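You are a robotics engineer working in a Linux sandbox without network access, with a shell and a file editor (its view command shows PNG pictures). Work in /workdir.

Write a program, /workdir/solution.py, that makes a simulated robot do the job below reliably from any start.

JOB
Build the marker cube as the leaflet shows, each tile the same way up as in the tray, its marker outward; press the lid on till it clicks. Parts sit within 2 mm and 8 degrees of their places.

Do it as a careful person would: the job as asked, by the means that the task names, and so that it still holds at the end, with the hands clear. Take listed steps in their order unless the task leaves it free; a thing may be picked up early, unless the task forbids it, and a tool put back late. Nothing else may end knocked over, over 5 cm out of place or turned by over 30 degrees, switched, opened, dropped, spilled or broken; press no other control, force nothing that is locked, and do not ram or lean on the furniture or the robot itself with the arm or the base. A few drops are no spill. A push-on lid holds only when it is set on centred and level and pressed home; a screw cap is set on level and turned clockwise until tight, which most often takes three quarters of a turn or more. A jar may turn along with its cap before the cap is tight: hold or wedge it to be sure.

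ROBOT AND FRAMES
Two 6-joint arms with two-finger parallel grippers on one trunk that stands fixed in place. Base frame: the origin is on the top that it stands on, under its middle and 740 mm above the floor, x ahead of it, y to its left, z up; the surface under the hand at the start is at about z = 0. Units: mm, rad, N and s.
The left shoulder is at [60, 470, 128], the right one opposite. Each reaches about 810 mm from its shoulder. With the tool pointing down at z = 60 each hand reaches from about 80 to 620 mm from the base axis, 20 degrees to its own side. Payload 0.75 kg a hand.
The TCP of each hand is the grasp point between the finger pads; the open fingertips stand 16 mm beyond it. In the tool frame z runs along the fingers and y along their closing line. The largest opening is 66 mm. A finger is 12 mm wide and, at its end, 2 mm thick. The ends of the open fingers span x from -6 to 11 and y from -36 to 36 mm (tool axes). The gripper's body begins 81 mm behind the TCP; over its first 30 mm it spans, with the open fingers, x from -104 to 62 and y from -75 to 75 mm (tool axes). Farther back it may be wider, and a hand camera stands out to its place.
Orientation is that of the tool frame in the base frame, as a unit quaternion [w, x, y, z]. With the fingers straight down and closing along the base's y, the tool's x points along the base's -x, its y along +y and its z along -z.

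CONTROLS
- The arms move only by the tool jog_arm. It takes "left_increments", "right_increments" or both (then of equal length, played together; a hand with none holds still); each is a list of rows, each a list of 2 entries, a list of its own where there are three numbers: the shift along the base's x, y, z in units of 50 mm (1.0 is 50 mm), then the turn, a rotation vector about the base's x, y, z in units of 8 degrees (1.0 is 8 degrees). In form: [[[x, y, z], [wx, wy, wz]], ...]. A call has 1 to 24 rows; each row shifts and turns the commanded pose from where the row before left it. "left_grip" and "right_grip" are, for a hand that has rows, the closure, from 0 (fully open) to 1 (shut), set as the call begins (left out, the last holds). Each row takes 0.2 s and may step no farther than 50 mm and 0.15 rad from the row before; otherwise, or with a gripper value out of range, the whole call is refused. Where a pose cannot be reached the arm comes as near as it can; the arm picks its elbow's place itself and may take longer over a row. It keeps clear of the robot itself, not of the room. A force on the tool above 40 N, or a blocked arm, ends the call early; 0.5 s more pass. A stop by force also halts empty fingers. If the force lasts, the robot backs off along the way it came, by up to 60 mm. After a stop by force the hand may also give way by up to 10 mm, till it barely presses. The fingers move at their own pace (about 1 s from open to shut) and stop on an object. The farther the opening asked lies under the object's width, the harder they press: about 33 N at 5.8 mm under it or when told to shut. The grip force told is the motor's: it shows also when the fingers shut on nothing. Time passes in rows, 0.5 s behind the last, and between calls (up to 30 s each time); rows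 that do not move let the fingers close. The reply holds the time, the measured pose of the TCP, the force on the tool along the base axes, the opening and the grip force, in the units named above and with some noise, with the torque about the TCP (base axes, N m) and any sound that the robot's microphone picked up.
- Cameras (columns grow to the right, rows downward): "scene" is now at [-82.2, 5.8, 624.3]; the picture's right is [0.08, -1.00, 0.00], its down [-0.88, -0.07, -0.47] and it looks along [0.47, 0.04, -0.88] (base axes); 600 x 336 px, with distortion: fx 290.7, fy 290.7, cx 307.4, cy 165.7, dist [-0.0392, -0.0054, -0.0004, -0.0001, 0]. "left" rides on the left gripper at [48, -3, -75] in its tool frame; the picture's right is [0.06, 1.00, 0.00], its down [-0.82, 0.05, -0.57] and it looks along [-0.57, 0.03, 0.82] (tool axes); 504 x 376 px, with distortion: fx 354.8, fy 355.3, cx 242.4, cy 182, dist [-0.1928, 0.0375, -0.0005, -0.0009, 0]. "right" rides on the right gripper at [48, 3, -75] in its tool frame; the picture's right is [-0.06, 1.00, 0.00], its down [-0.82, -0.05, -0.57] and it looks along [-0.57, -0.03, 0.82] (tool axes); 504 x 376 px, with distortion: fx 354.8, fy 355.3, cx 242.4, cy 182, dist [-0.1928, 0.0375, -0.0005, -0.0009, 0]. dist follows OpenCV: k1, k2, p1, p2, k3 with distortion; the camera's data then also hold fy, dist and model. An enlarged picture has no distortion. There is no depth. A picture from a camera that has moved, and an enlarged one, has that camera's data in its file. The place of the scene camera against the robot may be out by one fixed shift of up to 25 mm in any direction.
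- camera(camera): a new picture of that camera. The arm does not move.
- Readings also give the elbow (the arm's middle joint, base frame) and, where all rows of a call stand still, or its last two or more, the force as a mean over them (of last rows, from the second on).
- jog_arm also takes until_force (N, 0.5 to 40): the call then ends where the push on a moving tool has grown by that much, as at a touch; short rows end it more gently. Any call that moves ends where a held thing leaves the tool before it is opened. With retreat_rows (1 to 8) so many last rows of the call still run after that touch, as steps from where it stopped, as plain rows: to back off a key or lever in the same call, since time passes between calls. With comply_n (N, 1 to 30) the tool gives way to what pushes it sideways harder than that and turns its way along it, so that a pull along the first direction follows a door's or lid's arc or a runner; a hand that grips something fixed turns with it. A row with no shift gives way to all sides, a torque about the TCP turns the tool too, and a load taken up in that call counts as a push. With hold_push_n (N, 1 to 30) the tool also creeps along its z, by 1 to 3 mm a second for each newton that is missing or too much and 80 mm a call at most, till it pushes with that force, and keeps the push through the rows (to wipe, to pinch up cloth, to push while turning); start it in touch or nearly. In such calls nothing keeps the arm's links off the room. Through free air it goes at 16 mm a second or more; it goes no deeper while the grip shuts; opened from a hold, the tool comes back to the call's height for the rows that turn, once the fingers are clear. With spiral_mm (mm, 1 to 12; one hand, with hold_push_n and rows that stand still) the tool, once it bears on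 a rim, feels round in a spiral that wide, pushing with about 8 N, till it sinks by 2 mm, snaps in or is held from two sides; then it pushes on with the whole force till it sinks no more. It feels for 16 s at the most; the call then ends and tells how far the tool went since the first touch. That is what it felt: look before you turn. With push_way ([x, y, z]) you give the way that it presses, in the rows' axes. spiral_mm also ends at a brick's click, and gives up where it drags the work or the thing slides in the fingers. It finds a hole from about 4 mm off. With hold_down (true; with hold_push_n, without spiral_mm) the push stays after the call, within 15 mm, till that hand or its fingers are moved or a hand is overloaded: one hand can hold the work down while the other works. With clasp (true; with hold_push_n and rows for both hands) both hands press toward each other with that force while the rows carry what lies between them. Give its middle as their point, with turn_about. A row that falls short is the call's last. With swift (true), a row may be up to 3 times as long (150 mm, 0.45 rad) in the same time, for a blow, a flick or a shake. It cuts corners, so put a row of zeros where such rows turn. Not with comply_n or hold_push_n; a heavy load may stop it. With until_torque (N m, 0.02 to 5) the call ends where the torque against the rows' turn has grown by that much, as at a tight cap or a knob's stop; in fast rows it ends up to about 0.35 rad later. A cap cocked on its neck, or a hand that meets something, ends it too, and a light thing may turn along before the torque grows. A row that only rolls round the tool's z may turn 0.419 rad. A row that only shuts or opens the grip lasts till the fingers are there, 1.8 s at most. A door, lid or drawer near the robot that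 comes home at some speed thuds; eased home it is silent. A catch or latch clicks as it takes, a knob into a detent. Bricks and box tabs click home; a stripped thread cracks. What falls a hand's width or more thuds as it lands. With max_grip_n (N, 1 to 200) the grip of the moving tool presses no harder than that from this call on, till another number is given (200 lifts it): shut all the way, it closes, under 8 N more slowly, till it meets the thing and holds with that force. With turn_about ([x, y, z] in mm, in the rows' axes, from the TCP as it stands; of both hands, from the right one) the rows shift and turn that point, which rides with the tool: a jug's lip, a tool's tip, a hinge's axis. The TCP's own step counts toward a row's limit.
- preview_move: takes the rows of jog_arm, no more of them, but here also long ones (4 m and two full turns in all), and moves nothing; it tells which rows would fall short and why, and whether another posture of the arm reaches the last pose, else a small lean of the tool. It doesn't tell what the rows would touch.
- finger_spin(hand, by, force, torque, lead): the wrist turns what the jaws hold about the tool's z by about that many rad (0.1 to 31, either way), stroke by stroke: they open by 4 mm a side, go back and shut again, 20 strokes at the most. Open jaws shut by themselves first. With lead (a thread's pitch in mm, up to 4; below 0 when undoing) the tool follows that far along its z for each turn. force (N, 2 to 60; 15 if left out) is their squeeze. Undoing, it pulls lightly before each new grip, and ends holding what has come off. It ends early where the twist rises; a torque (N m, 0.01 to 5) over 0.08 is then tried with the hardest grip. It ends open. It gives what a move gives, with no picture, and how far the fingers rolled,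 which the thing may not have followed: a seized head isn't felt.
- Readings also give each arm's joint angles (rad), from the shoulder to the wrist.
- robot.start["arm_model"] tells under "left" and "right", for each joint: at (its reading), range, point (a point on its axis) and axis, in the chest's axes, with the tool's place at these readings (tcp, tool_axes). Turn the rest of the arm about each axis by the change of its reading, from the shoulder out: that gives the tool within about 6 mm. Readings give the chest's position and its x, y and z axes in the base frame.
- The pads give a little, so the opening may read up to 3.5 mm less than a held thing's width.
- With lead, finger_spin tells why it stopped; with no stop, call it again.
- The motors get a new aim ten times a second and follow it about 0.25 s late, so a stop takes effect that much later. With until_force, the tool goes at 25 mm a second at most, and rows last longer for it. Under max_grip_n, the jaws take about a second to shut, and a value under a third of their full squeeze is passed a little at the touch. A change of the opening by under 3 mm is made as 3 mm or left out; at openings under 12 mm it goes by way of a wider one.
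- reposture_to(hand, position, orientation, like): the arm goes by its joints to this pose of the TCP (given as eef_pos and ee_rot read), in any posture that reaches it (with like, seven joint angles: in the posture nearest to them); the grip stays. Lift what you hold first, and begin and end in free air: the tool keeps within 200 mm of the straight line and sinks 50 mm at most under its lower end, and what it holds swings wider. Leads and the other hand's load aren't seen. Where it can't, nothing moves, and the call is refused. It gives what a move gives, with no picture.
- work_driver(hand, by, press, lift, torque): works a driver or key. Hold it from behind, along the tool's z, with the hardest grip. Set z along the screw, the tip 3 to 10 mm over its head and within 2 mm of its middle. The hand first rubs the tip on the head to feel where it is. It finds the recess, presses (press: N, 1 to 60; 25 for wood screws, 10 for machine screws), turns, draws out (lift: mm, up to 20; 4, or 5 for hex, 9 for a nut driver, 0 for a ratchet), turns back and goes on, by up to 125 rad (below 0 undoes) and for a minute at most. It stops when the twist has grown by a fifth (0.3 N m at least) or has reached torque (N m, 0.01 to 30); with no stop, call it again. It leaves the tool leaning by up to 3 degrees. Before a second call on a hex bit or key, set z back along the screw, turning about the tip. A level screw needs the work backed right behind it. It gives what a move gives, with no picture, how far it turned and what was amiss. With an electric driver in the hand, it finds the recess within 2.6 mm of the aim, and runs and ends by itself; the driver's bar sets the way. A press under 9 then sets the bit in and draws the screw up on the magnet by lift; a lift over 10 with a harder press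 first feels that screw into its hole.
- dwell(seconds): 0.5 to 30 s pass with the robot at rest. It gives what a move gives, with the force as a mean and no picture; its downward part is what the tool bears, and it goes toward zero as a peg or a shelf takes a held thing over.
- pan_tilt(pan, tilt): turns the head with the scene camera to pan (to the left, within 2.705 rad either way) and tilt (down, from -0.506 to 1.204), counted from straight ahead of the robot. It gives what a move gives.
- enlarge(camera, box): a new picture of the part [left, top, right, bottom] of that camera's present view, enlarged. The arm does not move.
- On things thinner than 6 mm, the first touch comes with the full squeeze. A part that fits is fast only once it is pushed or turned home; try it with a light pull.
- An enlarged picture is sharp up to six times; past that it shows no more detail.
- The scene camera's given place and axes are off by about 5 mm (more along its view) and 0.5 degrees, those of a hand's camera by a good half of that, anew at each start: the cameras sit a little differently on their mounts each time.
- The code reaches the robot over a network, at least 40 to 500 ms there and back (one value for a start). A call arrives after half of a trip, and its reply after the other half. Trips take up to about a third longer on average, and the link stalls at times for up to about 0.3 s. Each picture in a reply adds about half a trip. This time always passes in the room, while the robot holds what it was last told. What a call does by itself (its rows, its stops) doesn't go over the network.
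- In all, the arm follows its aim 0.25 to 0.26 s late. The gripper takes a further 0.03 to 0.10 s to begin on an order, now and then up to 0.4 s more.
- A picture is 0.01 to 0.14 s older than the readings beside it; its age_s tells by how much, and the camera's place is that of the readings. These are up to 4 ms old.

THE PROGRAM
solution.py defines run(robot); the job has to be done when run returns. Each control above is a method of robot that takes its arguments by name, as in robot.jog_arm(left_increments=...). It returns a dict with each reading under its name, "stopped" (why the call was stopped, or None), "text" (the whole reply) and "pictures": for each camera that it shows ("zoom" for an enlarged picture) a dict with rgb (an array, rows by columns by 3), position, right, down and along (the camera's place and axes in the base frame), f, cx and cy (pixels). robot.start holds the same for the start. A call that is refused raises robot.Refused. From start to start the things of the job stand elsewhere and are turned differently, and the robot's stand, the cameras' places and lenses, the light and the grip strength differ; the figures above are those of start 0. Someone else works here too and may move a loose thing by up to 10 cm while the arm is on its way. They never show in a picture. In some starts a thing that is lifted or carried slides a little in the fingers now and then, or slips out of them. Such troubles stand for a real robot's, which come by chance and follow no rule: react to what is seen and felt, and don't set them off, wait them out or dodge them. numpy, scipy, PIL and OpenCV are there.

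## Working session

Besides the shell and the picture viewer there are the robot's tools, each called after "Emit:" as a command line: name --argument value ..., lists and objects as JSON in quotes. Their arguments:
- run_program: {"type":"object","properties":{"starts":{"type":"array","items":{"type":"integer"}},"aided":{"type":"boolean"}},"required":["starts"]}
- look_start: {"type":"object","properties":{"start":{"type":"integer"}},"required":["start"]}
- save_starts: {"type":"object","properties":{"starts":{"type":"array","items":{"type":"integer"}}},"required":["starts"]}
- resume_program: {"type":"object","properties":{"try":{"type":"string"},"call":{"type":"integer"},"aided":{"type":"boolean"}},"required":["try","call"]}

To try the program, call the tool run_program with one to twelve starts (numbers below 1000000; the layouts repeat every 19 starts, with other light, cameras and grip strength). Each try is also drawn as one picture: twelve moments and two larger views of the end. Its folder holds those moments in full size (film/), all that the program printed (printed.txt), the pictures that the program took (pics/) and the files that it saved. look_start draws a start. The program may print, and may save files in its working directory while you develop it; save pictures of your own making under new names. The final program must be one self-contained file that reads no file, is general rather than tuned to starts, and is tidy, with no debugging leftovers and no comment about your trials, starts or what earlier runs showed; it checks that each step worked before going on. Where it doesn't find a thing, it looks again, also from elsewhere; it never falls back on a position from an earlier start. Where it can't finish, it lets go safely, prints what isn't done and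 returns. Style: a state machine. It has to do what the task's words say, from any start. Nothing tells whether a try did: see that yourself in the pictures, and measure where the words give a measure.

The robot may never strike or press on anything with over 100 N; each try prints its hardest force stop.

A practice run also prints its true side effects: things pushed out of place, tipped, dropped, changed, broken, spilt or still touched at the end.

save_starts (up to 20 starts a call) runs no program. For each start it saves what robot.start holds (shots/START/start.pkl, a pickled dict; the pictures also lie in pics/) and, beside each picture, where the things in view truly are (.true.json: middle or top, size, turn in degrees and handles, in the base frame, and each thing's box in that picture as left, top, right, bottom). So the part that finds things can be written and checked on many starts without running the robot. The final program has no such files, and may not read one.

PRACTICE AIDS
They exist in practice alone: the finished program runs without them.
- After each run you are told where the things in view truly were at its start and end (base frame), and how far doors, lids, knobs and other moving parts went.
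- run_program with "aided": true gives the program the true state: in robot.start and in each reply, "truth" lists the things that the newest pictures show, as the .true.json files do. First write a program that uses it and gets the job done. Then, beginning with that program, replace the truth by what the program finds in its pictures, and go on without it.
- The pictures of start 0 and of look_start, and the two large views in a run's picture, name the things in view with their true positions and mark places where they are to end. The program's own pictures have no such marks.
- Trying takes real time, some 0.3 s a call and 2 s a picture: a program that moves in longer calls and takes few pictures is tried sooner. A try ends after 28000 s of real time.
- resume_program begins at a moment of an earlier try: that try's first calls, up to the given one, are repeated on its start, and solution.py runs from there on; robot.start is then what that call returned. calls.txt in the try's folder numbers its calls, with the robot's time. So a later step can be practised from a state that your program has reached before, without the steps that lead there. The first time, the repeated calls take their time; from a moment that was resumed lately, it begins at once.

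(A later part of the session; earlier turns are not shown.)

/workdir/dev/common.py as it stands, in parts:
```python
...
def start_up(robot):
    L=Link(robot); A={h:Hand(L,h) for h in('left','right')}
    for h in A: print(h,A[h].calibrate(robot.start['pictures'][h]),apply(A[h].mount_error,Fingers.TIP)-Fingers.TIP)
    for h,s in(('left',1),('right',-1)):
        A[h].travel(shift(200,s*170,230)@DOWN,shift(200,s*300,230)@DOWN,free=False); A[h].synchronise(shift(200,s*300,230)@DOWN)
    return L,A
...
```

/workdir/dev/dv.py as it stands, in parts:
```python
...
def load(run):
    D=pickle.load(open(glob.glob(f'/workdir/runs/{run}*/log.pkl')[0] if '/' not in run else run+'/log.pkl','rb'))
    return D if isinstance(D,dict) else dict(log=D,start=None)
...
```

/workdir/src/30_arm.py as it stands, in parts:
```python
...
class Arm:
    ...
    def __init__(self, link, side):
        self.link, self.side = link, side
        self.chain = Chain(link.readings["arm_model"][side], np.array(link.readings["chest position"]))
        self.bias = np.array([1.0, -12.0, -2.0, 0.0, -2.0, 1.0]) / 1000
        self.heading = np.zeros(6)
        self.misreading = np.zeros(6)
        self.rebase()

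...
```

View /workdir/dev/a.png

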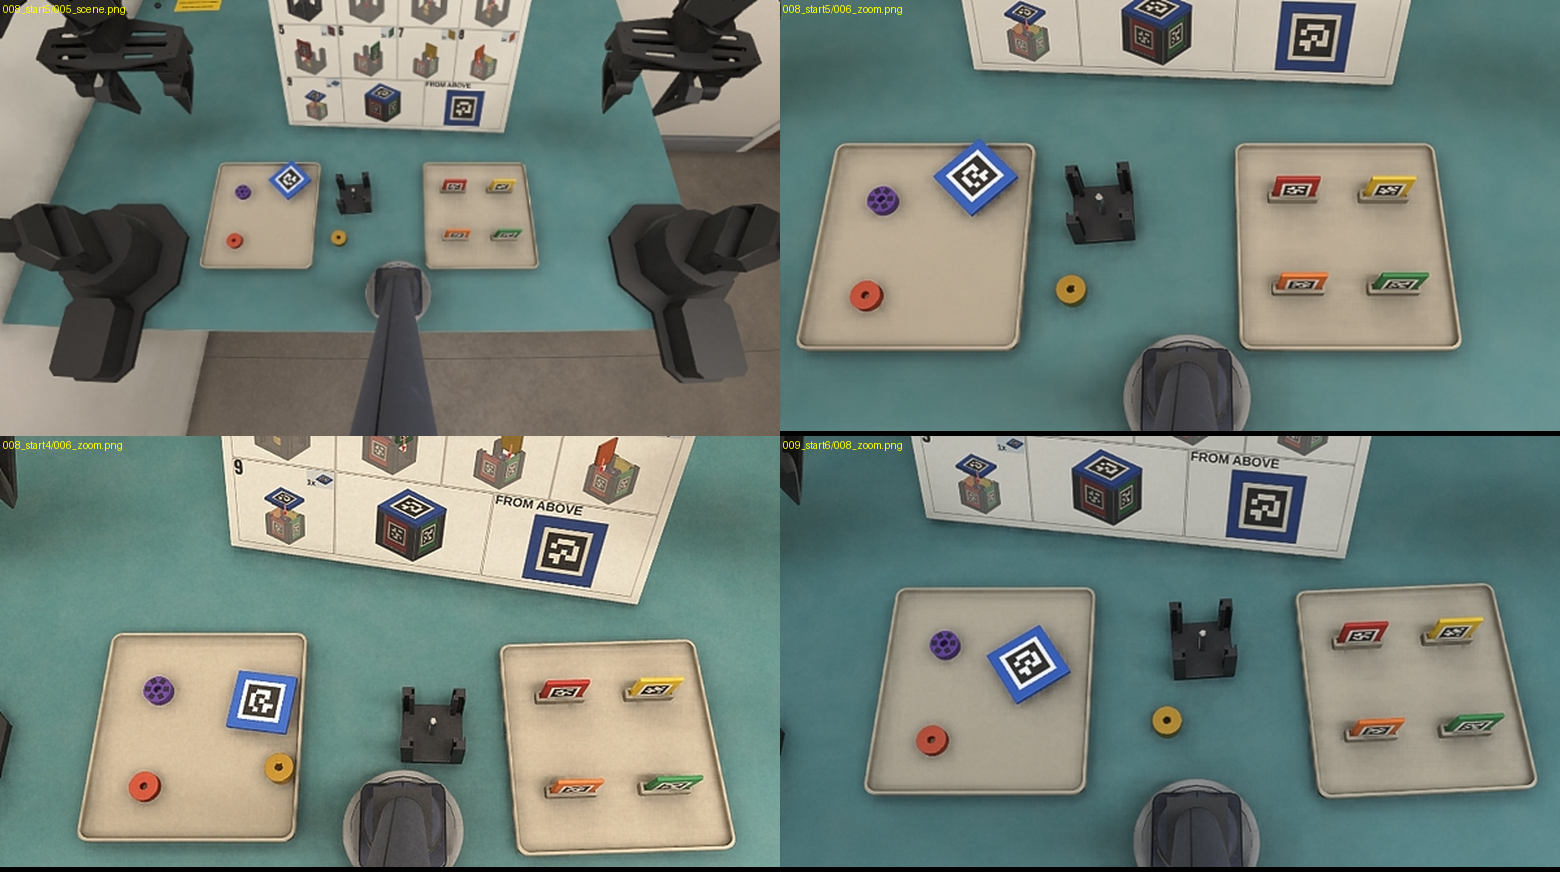

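View /workdir/dev/b.png

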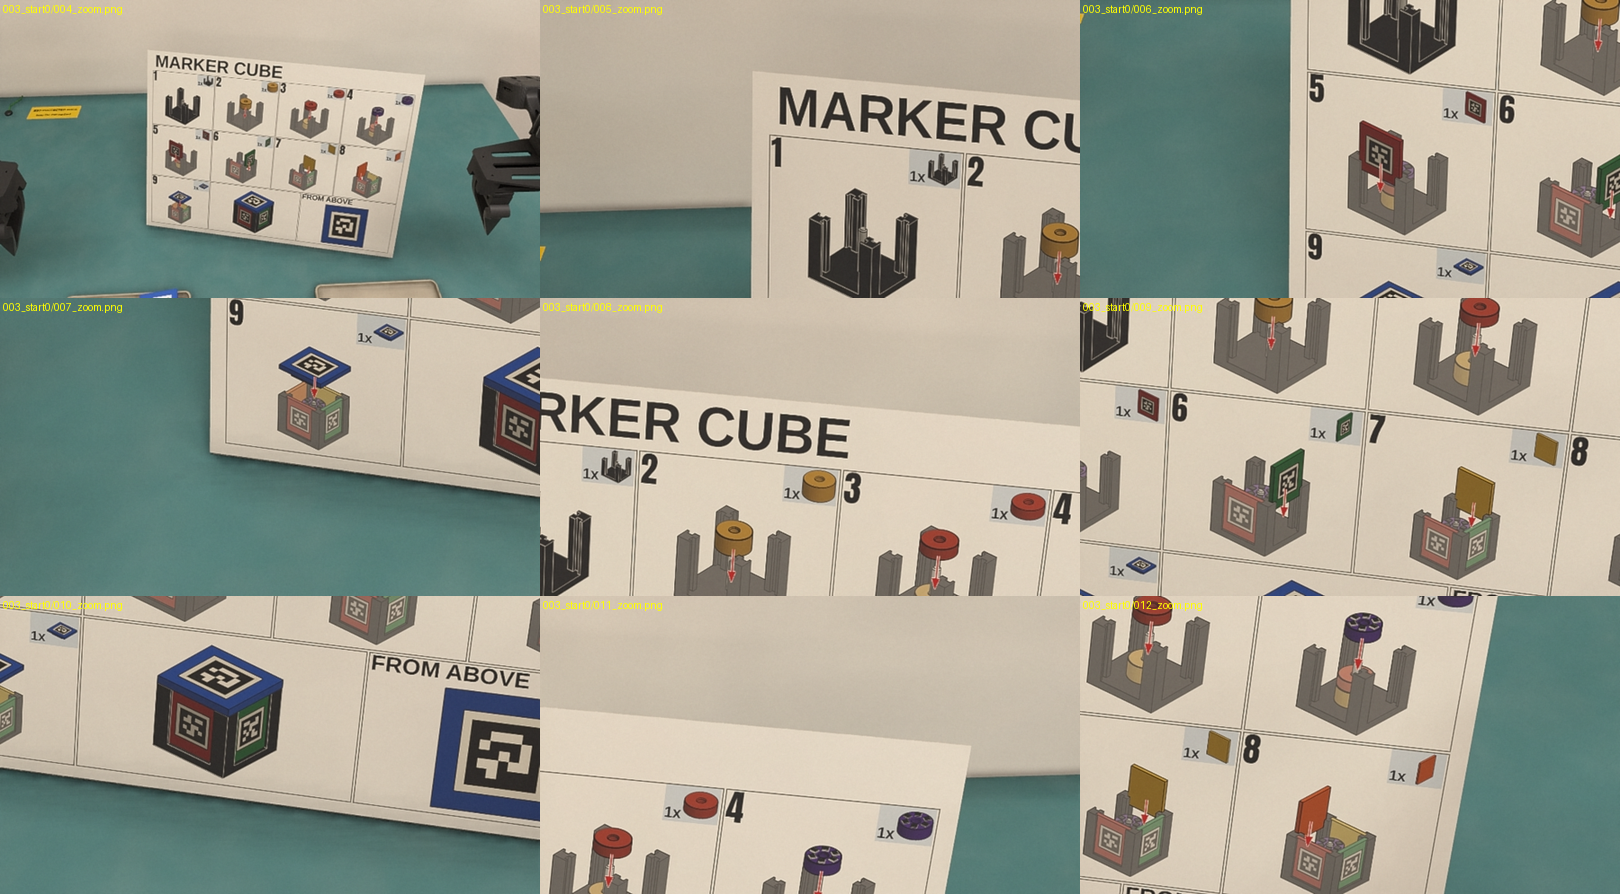

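```bash
cd /workdir/dev; python - <<'E'
from dv import *
D=load('010')
seen=set()
for e in D['log']:
    if e['name'] not in seen or e['reply'].get('stopped'):
        seen.add(e['name']); r=e['reply']; print(e['name'],list(r.keys()),list(r.get('pictures',{}).keys())); print('   ',repr(r['text'][:900]))
D=load('008_start4')
for e in D['log']:
    print(e['name'],e['args'] if e['name']!='jog_arm' else '',list(e['reply'].get('pictures',{}).keys()))
print(D['start']['arm_model']['left']['range'])
p=D['log'][-2]['reply']['pictures']['scene']; print({k:v for k,v in p.items() if k!='rgb'})
E
```

```text
jog_arm ['stopped', 'text', 'clock', 'left_eef_pos', 'left_ee_rot', 'left_wrist_force', 'left_moment', 'left_gripper_width', 'left_gripper_force', 'left_joint angles', 'left_elbow', 'right_eef_pos', 'right_ee_rot', 'right_wrist_force', 'right_moment', 'right_gripper_width', 'right_gripper_force', 'right_joint angles', 'right_elbow', "left joints allow a turn about the tool's z of", 'chest position', 'chest axes', 'head pan, tilt', 'truth', 'pictures'] []
    "clock: 3.4\nleft_eef_pos: [199.4, 300.3, 239.3]\nleft_ee_rot: [0.007, 0.0, 1.0, -0.01]\nleft_wrist_force: [6.1, -9.0, 5.2]\nleft_moment: [-0.21, -0.28, -0.01]\nleft_gripper_width: 66.1\nleft_gripper_force: 0.1\nleft_joint angles: [0.88, -0.476, 0.0, 1.991, 0.003, 1.602, 0.88]\nleft_elbow: [6.0, 535.1, 422.1]\nright_eef_pos: [369.4, -195.0, 220.9]\nright_ee_rot: [-0.005, -0.001, 1.0, -0.003]\nright_wrist_force: [2.2, 1.8, 1.8]\nright_moment: [-0.24, 0.15, -0.03]\nright_gripper_width: 66.1\nright_gripper_force: 0.1\nright_joint angles: [0.724, 0.194, 0.0, 1.344, 0.005, 1.614, 0.721]\nright_elbow: [147.1, -393.1, 411.0]\nleft joints allow a turn about the tool's z of: [3.84, -2.094]\nchest position: [0.1, -0.2, 127.9]\nchest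 axes: [[1.0, 0.0, 0.0], [0.0, 1.0, 0.0], [0.0, 0.0, 1.0]]\nhead pan, tilt: [-0.012, 1.18]"
reposture_to ['stopped', 'text', 'clock', 'left_eef_pos', 'left_ee_rot', 'left_wrist_force', 'left_moment', 'left_gripper_width', 'left_gripper_force', 'left_joint angles', 'left_elbow', 'right_eef_pos', 'right_ee_rot', 'right_wrist_force', 'right_moment', 'right_gripper_width', 'right_gripper_force', 'right_joint angles', 'right_elbow', 'chest position', 'chest axes', 'head pan, tilt', 'truth', 'pictures'] []
    'clock: 4.4\nleft_eef_pos: [199.8, 300.5, 231.8]\nleft_ee_rot: [0.002, 0.0, 1.0, -0.003]\nleft_wrist_force: [1.1, -0.1, 7.3]\nleft_moment: [0.16, 0.28, 0.0]\nleft_gripper_width: 66.1\nleft_gripper_force: 0.0\nleft_joint angles: [0.881, -0.464, 0.0, 2.007, 0.0, 1.595, 0.88]\nleft_elbow: [8.0, 533.0, 422.9]\nright_eef_pos: [369.4, -195.0, 220.8]\nright_ee_rot: [-0.005, -0.001, 1.0, -0.003]\nright_wrist_force: [1.7, 1.6, 1.8]\nright_moment: [-0.2, 0.16, 0.03]\nright_gripper_width: 66.1\nright_gripper_force: 0.0\nright_joint angles: [0.724, 0.194, 0.0, 1.344, 0.005, 1.614, 0.721]\nright_elbow: [147.1, -393.1, 411.0]\nchest position: [0.1, -0.2, 127.9]\nchest axes: [[1.0, 0.0, 0.0], [0.0, 1.0, 0.0], [0.0, 0.0, 1.0]]\nhead pan, tilt: [-0.012, 1.18]'
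preview_move ['stopped', 'text', 'every row is in reach', 'truth', 'pictures'] []
    'every row is in reach'
camera ['stopped', 'text', 'taken', 'truth', 'pictures'] ['left']
    'taken'
enlarge ['stopped', 'text', '2.64 times; it has an f, cx and cy of its own', 'truth', 'pictures'] ['zoom']
    '2.64 times; it has an f, cx and cy of its own'
jog_arm ['stopped', 'text', 'clock', 'left_eef_pos', 'left_ee_rot', 'left_wrist_force', 'left_moment', 'left_gripper_width', 'left_gripper_force', 'left_joint angles', 'left_elbow', 'right_eef_pos', 'right_ee_rot', 'right_wrist_force', 'right_moment', 'right_gripper_width', 'right_gripper_force', 'right_joint angles', 'right_elbow', "left joints allow a turn about the tool's z of", 'chest position', 'chest axes', 'head pan, tilt', 'stopped in row 6 (left hand)', 'truth', 'pictures'] []
    "clock: 96.3\nleft_eef_pos: [180.9, 119.0, 125.8]\nleft_ee_rot: [0.007, -0.018, 1.0, -0.002]\nleft_wrist_force: [-0.3, -0.3, 1.1]\nleft_moment: [0.25, 0.16, 0.03]\nleft_gripper_width: 0.0\nleft_gripper_force: 0.5\nleft_joint angles: [1.244, 0.087, 0.0, 1.81, -0.01, 1.236, 1.285]\nleft_elbow: [86.9, 389.0, 421.9]\nright_eef_pos: [199.7, -300.2, 227.0]\nright_ee_rot: [-0.003, 0.002, 1.0, -0.003]\nright_wrist_force: [-1.0, 0.0, 0.1]\nright_moment: [-0.02, 0.01, -0.05]\nright_gripper_width: 66.1\nright_gripper_force: 0.0\nright_joint angles: [0.881, -0.456, 0.0, 2.016, 0.002, 1.59, 0.883]\nright_elbow: [10.0, -529.8, 424.1]\nleft joints allow a turn about the tool's z of: [4.189, -1.745]\nchest position: [0.1, -0.2, 127.9]\nchest axes: [[1.0, 0.0, 0.0], [0.0, 1.0, 0.0], [0.0, 0.0, 1.0]]\nhead pan, tilt: [-0.012, 1.18]\nstopped in row 6 (left hand): the held thing left the tool; the commanded pose is now the measu"
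jog_arm  []
jog_arm  []
pan_tilt {'pan': 0, 'tilt': 1.2} []
camera {'camera': 'scene'} ['scene']
enlarge {'camera': 'scene', 'box': [150, 70, 450, 238]} ['zoom']
jog_arm  []
jog_arm  []
jog_arm  []
jog_arm  []
jog_arm  []
jog_arm  []
jog_arm  []
jog_arm  []
jog_arm  []
jog_arm  []
jog_arm  []
jog_arm  []
jog_arm  []
jog_arm  []
jog_arm  []
jog_arm  []
jog_arm  []
jog_arm  []
jog_arm  []
jog_arm  []
jog_arm  []
jog_arm  []
jog_arm  []
jog_arm  []
jog_arm  []
jog_arm  []
jog_arm  []
jog_arm  []
jog_arm  []
jog_arm  []
jog_arm  []
jog_arm  []
jog_arm  []
jog_arm  []
jog_arm  []
jog_arm  []
jog_arm  []
jog_arm  []
jog_arm  []
jog_arm  []
jog_arm  []
jog_arm  []
jog_arm  []
jog_arm  []
jog_arm  []
jog_arm  []
jog_arm  []
jog_arm  []
jog_arm  []
jog_arm  []
jog_arm  []
jog_arm  []
jog_arm  []
jog_arm  []
jog_arm  []
jog_arm  []
jog_arm  []
jog_arm  []
jog_arm  []
jog_arm  []
jog_arm  []
jog_arm  []
jog_arm  []
jog_arm  []
jog_arm  []
jog_arm  []
jog_arm  []
jog_arm  []
jog_arm  []
jog_arm  []
jog_arm  []
jog_arm  []
jog_arm  []
jog_arm  []
jog_arm  []
jog_arm  []
jog_arm  []
jog_arm  []
jog_arm  []
jog_arm  []
jog_arm  []
jog_arm  []
jog_arm  []
jog_arm  []
jog_arm  []
jog_arm  []
jog_arm  []
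jog_arm  []
jog_arm  []
jog_arm  []
jog_arm  []
jog_arm  []
jog_arm  []
jog_arm  []
jog_arm  []
jog_arm  []
jog_arm  []
jog_arm  []
jog_arm  []
jog_arm  []
jog_arm  []
jog_arm  []
jog_arm  []
jog_arm  []
jog_arm  []
jog_arm  []
jog_arm  []
jog_arm  []
jog_arm  []
jog_arm  []
jog_arm  []
jog_arm  []
jog_arm  []
jog_arm  []
jog_arm  []
jog_arm  []
jog_arm  []
jog_arm  []
jog_arm  []
jog_arm  []
jog_arm  []
jog_arm  []
jog_arm  []
jog_arm  []
jog_arm  []
jog_arm  []
jog_arm  []
jog_arm  []
jog_arm  []
jog_arm  []
jog_arm  []
jog_arm  []
jog_arm  []
jog_arm  []
jog_arm  []
jog_arm  []
jog_arm  []
jog_arm  []
jog_arm  []
jog_arm  []
jog_arm  []
jog_arm  []
jog_arm  []
jog_arm  []
jog_arm  []
jog_arm  []
jog_arm  []
jog_arm  []
jog_arm  []
jog_arm  []
jog_arm  []
jog_arm  []
jog_arm  []
jog_arm  []
jog_arm  []
jog_arm  []
jog_arm  []
jog_arm  []
jog_arm  []
jog_arm  []
jog_arm  []
jog_arm  []
jog_arm  []
jog_arm  []
jog_arm  []
jog_arm  []
jog_arm  []
jog_arm  []
jog_arm  []
jog_arm  []
jog_arm  []
jog_arm  []
jog_arm  []
jog_arm  []
jog_arm  []
jog_arm  []
jog_arm  []
jog_arm  []
jog_arm  []
jog_arm  []
jog_arm  []
jog_arm  []
jog_arm  []
jog_arm  []
jog_arm  []
jog_arm  []
jog_arm  []
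jog_arm  []
jog_arm  []
jog_arm  []
jog_arm  []
jog_arm  []
jog_arm  []
jog_arm  []
jog_arm  []
jog_arm  []
jog_arm  []
jog_arm  []
jog_arm  []
jog_arm  []
jog_arm  []
jog_arm  []
jog_arm  []
jog_arm  []
jog_arm  []
jog_arm  []
jog_arm  []
jog_arm  []
jog_arm  []
jog_arm  []
jog_arm  []
jog_arm  []
jog_arm  []
jog_arm  []
jog_arm  []
jog_arm  []
jog_arm  []
jog_arm  []
jog_arm  []
jog_arm  []
jog_arm  []
jog_arm  []
jog_arm  []
jog_arm  []
jog_arm  []
jog_arm  []
jog_arm  []
jog_arm  []
jog_arm  []
jog_arm  []
jog_arm  []
jog_arm  []
jog_arm  []
jog_arm  []
jog_arm  []
jog_arm  []
jog_arm  []
jog_arm  []
jog_arm  []
jog_arm  []
jog_arm  []
jog_arm  []
jog_arm  []
jog_arm  []
jog_arm  []
jog_arm  []
jog_arm  []
jog_arm  []
jog_arm  []
[[-3.05433, 3.05433], [-1.81514, 1.22173], [0.0, 0.0], [0.03491, 3.10669], [-3.05433, 3.05433], [-1.8326, 2.19911], [-3.05433, 3.05433]]Traceback (most recent call last):
  File "<stdin>", line 11, in <module>
KeyError: 'scene'
```

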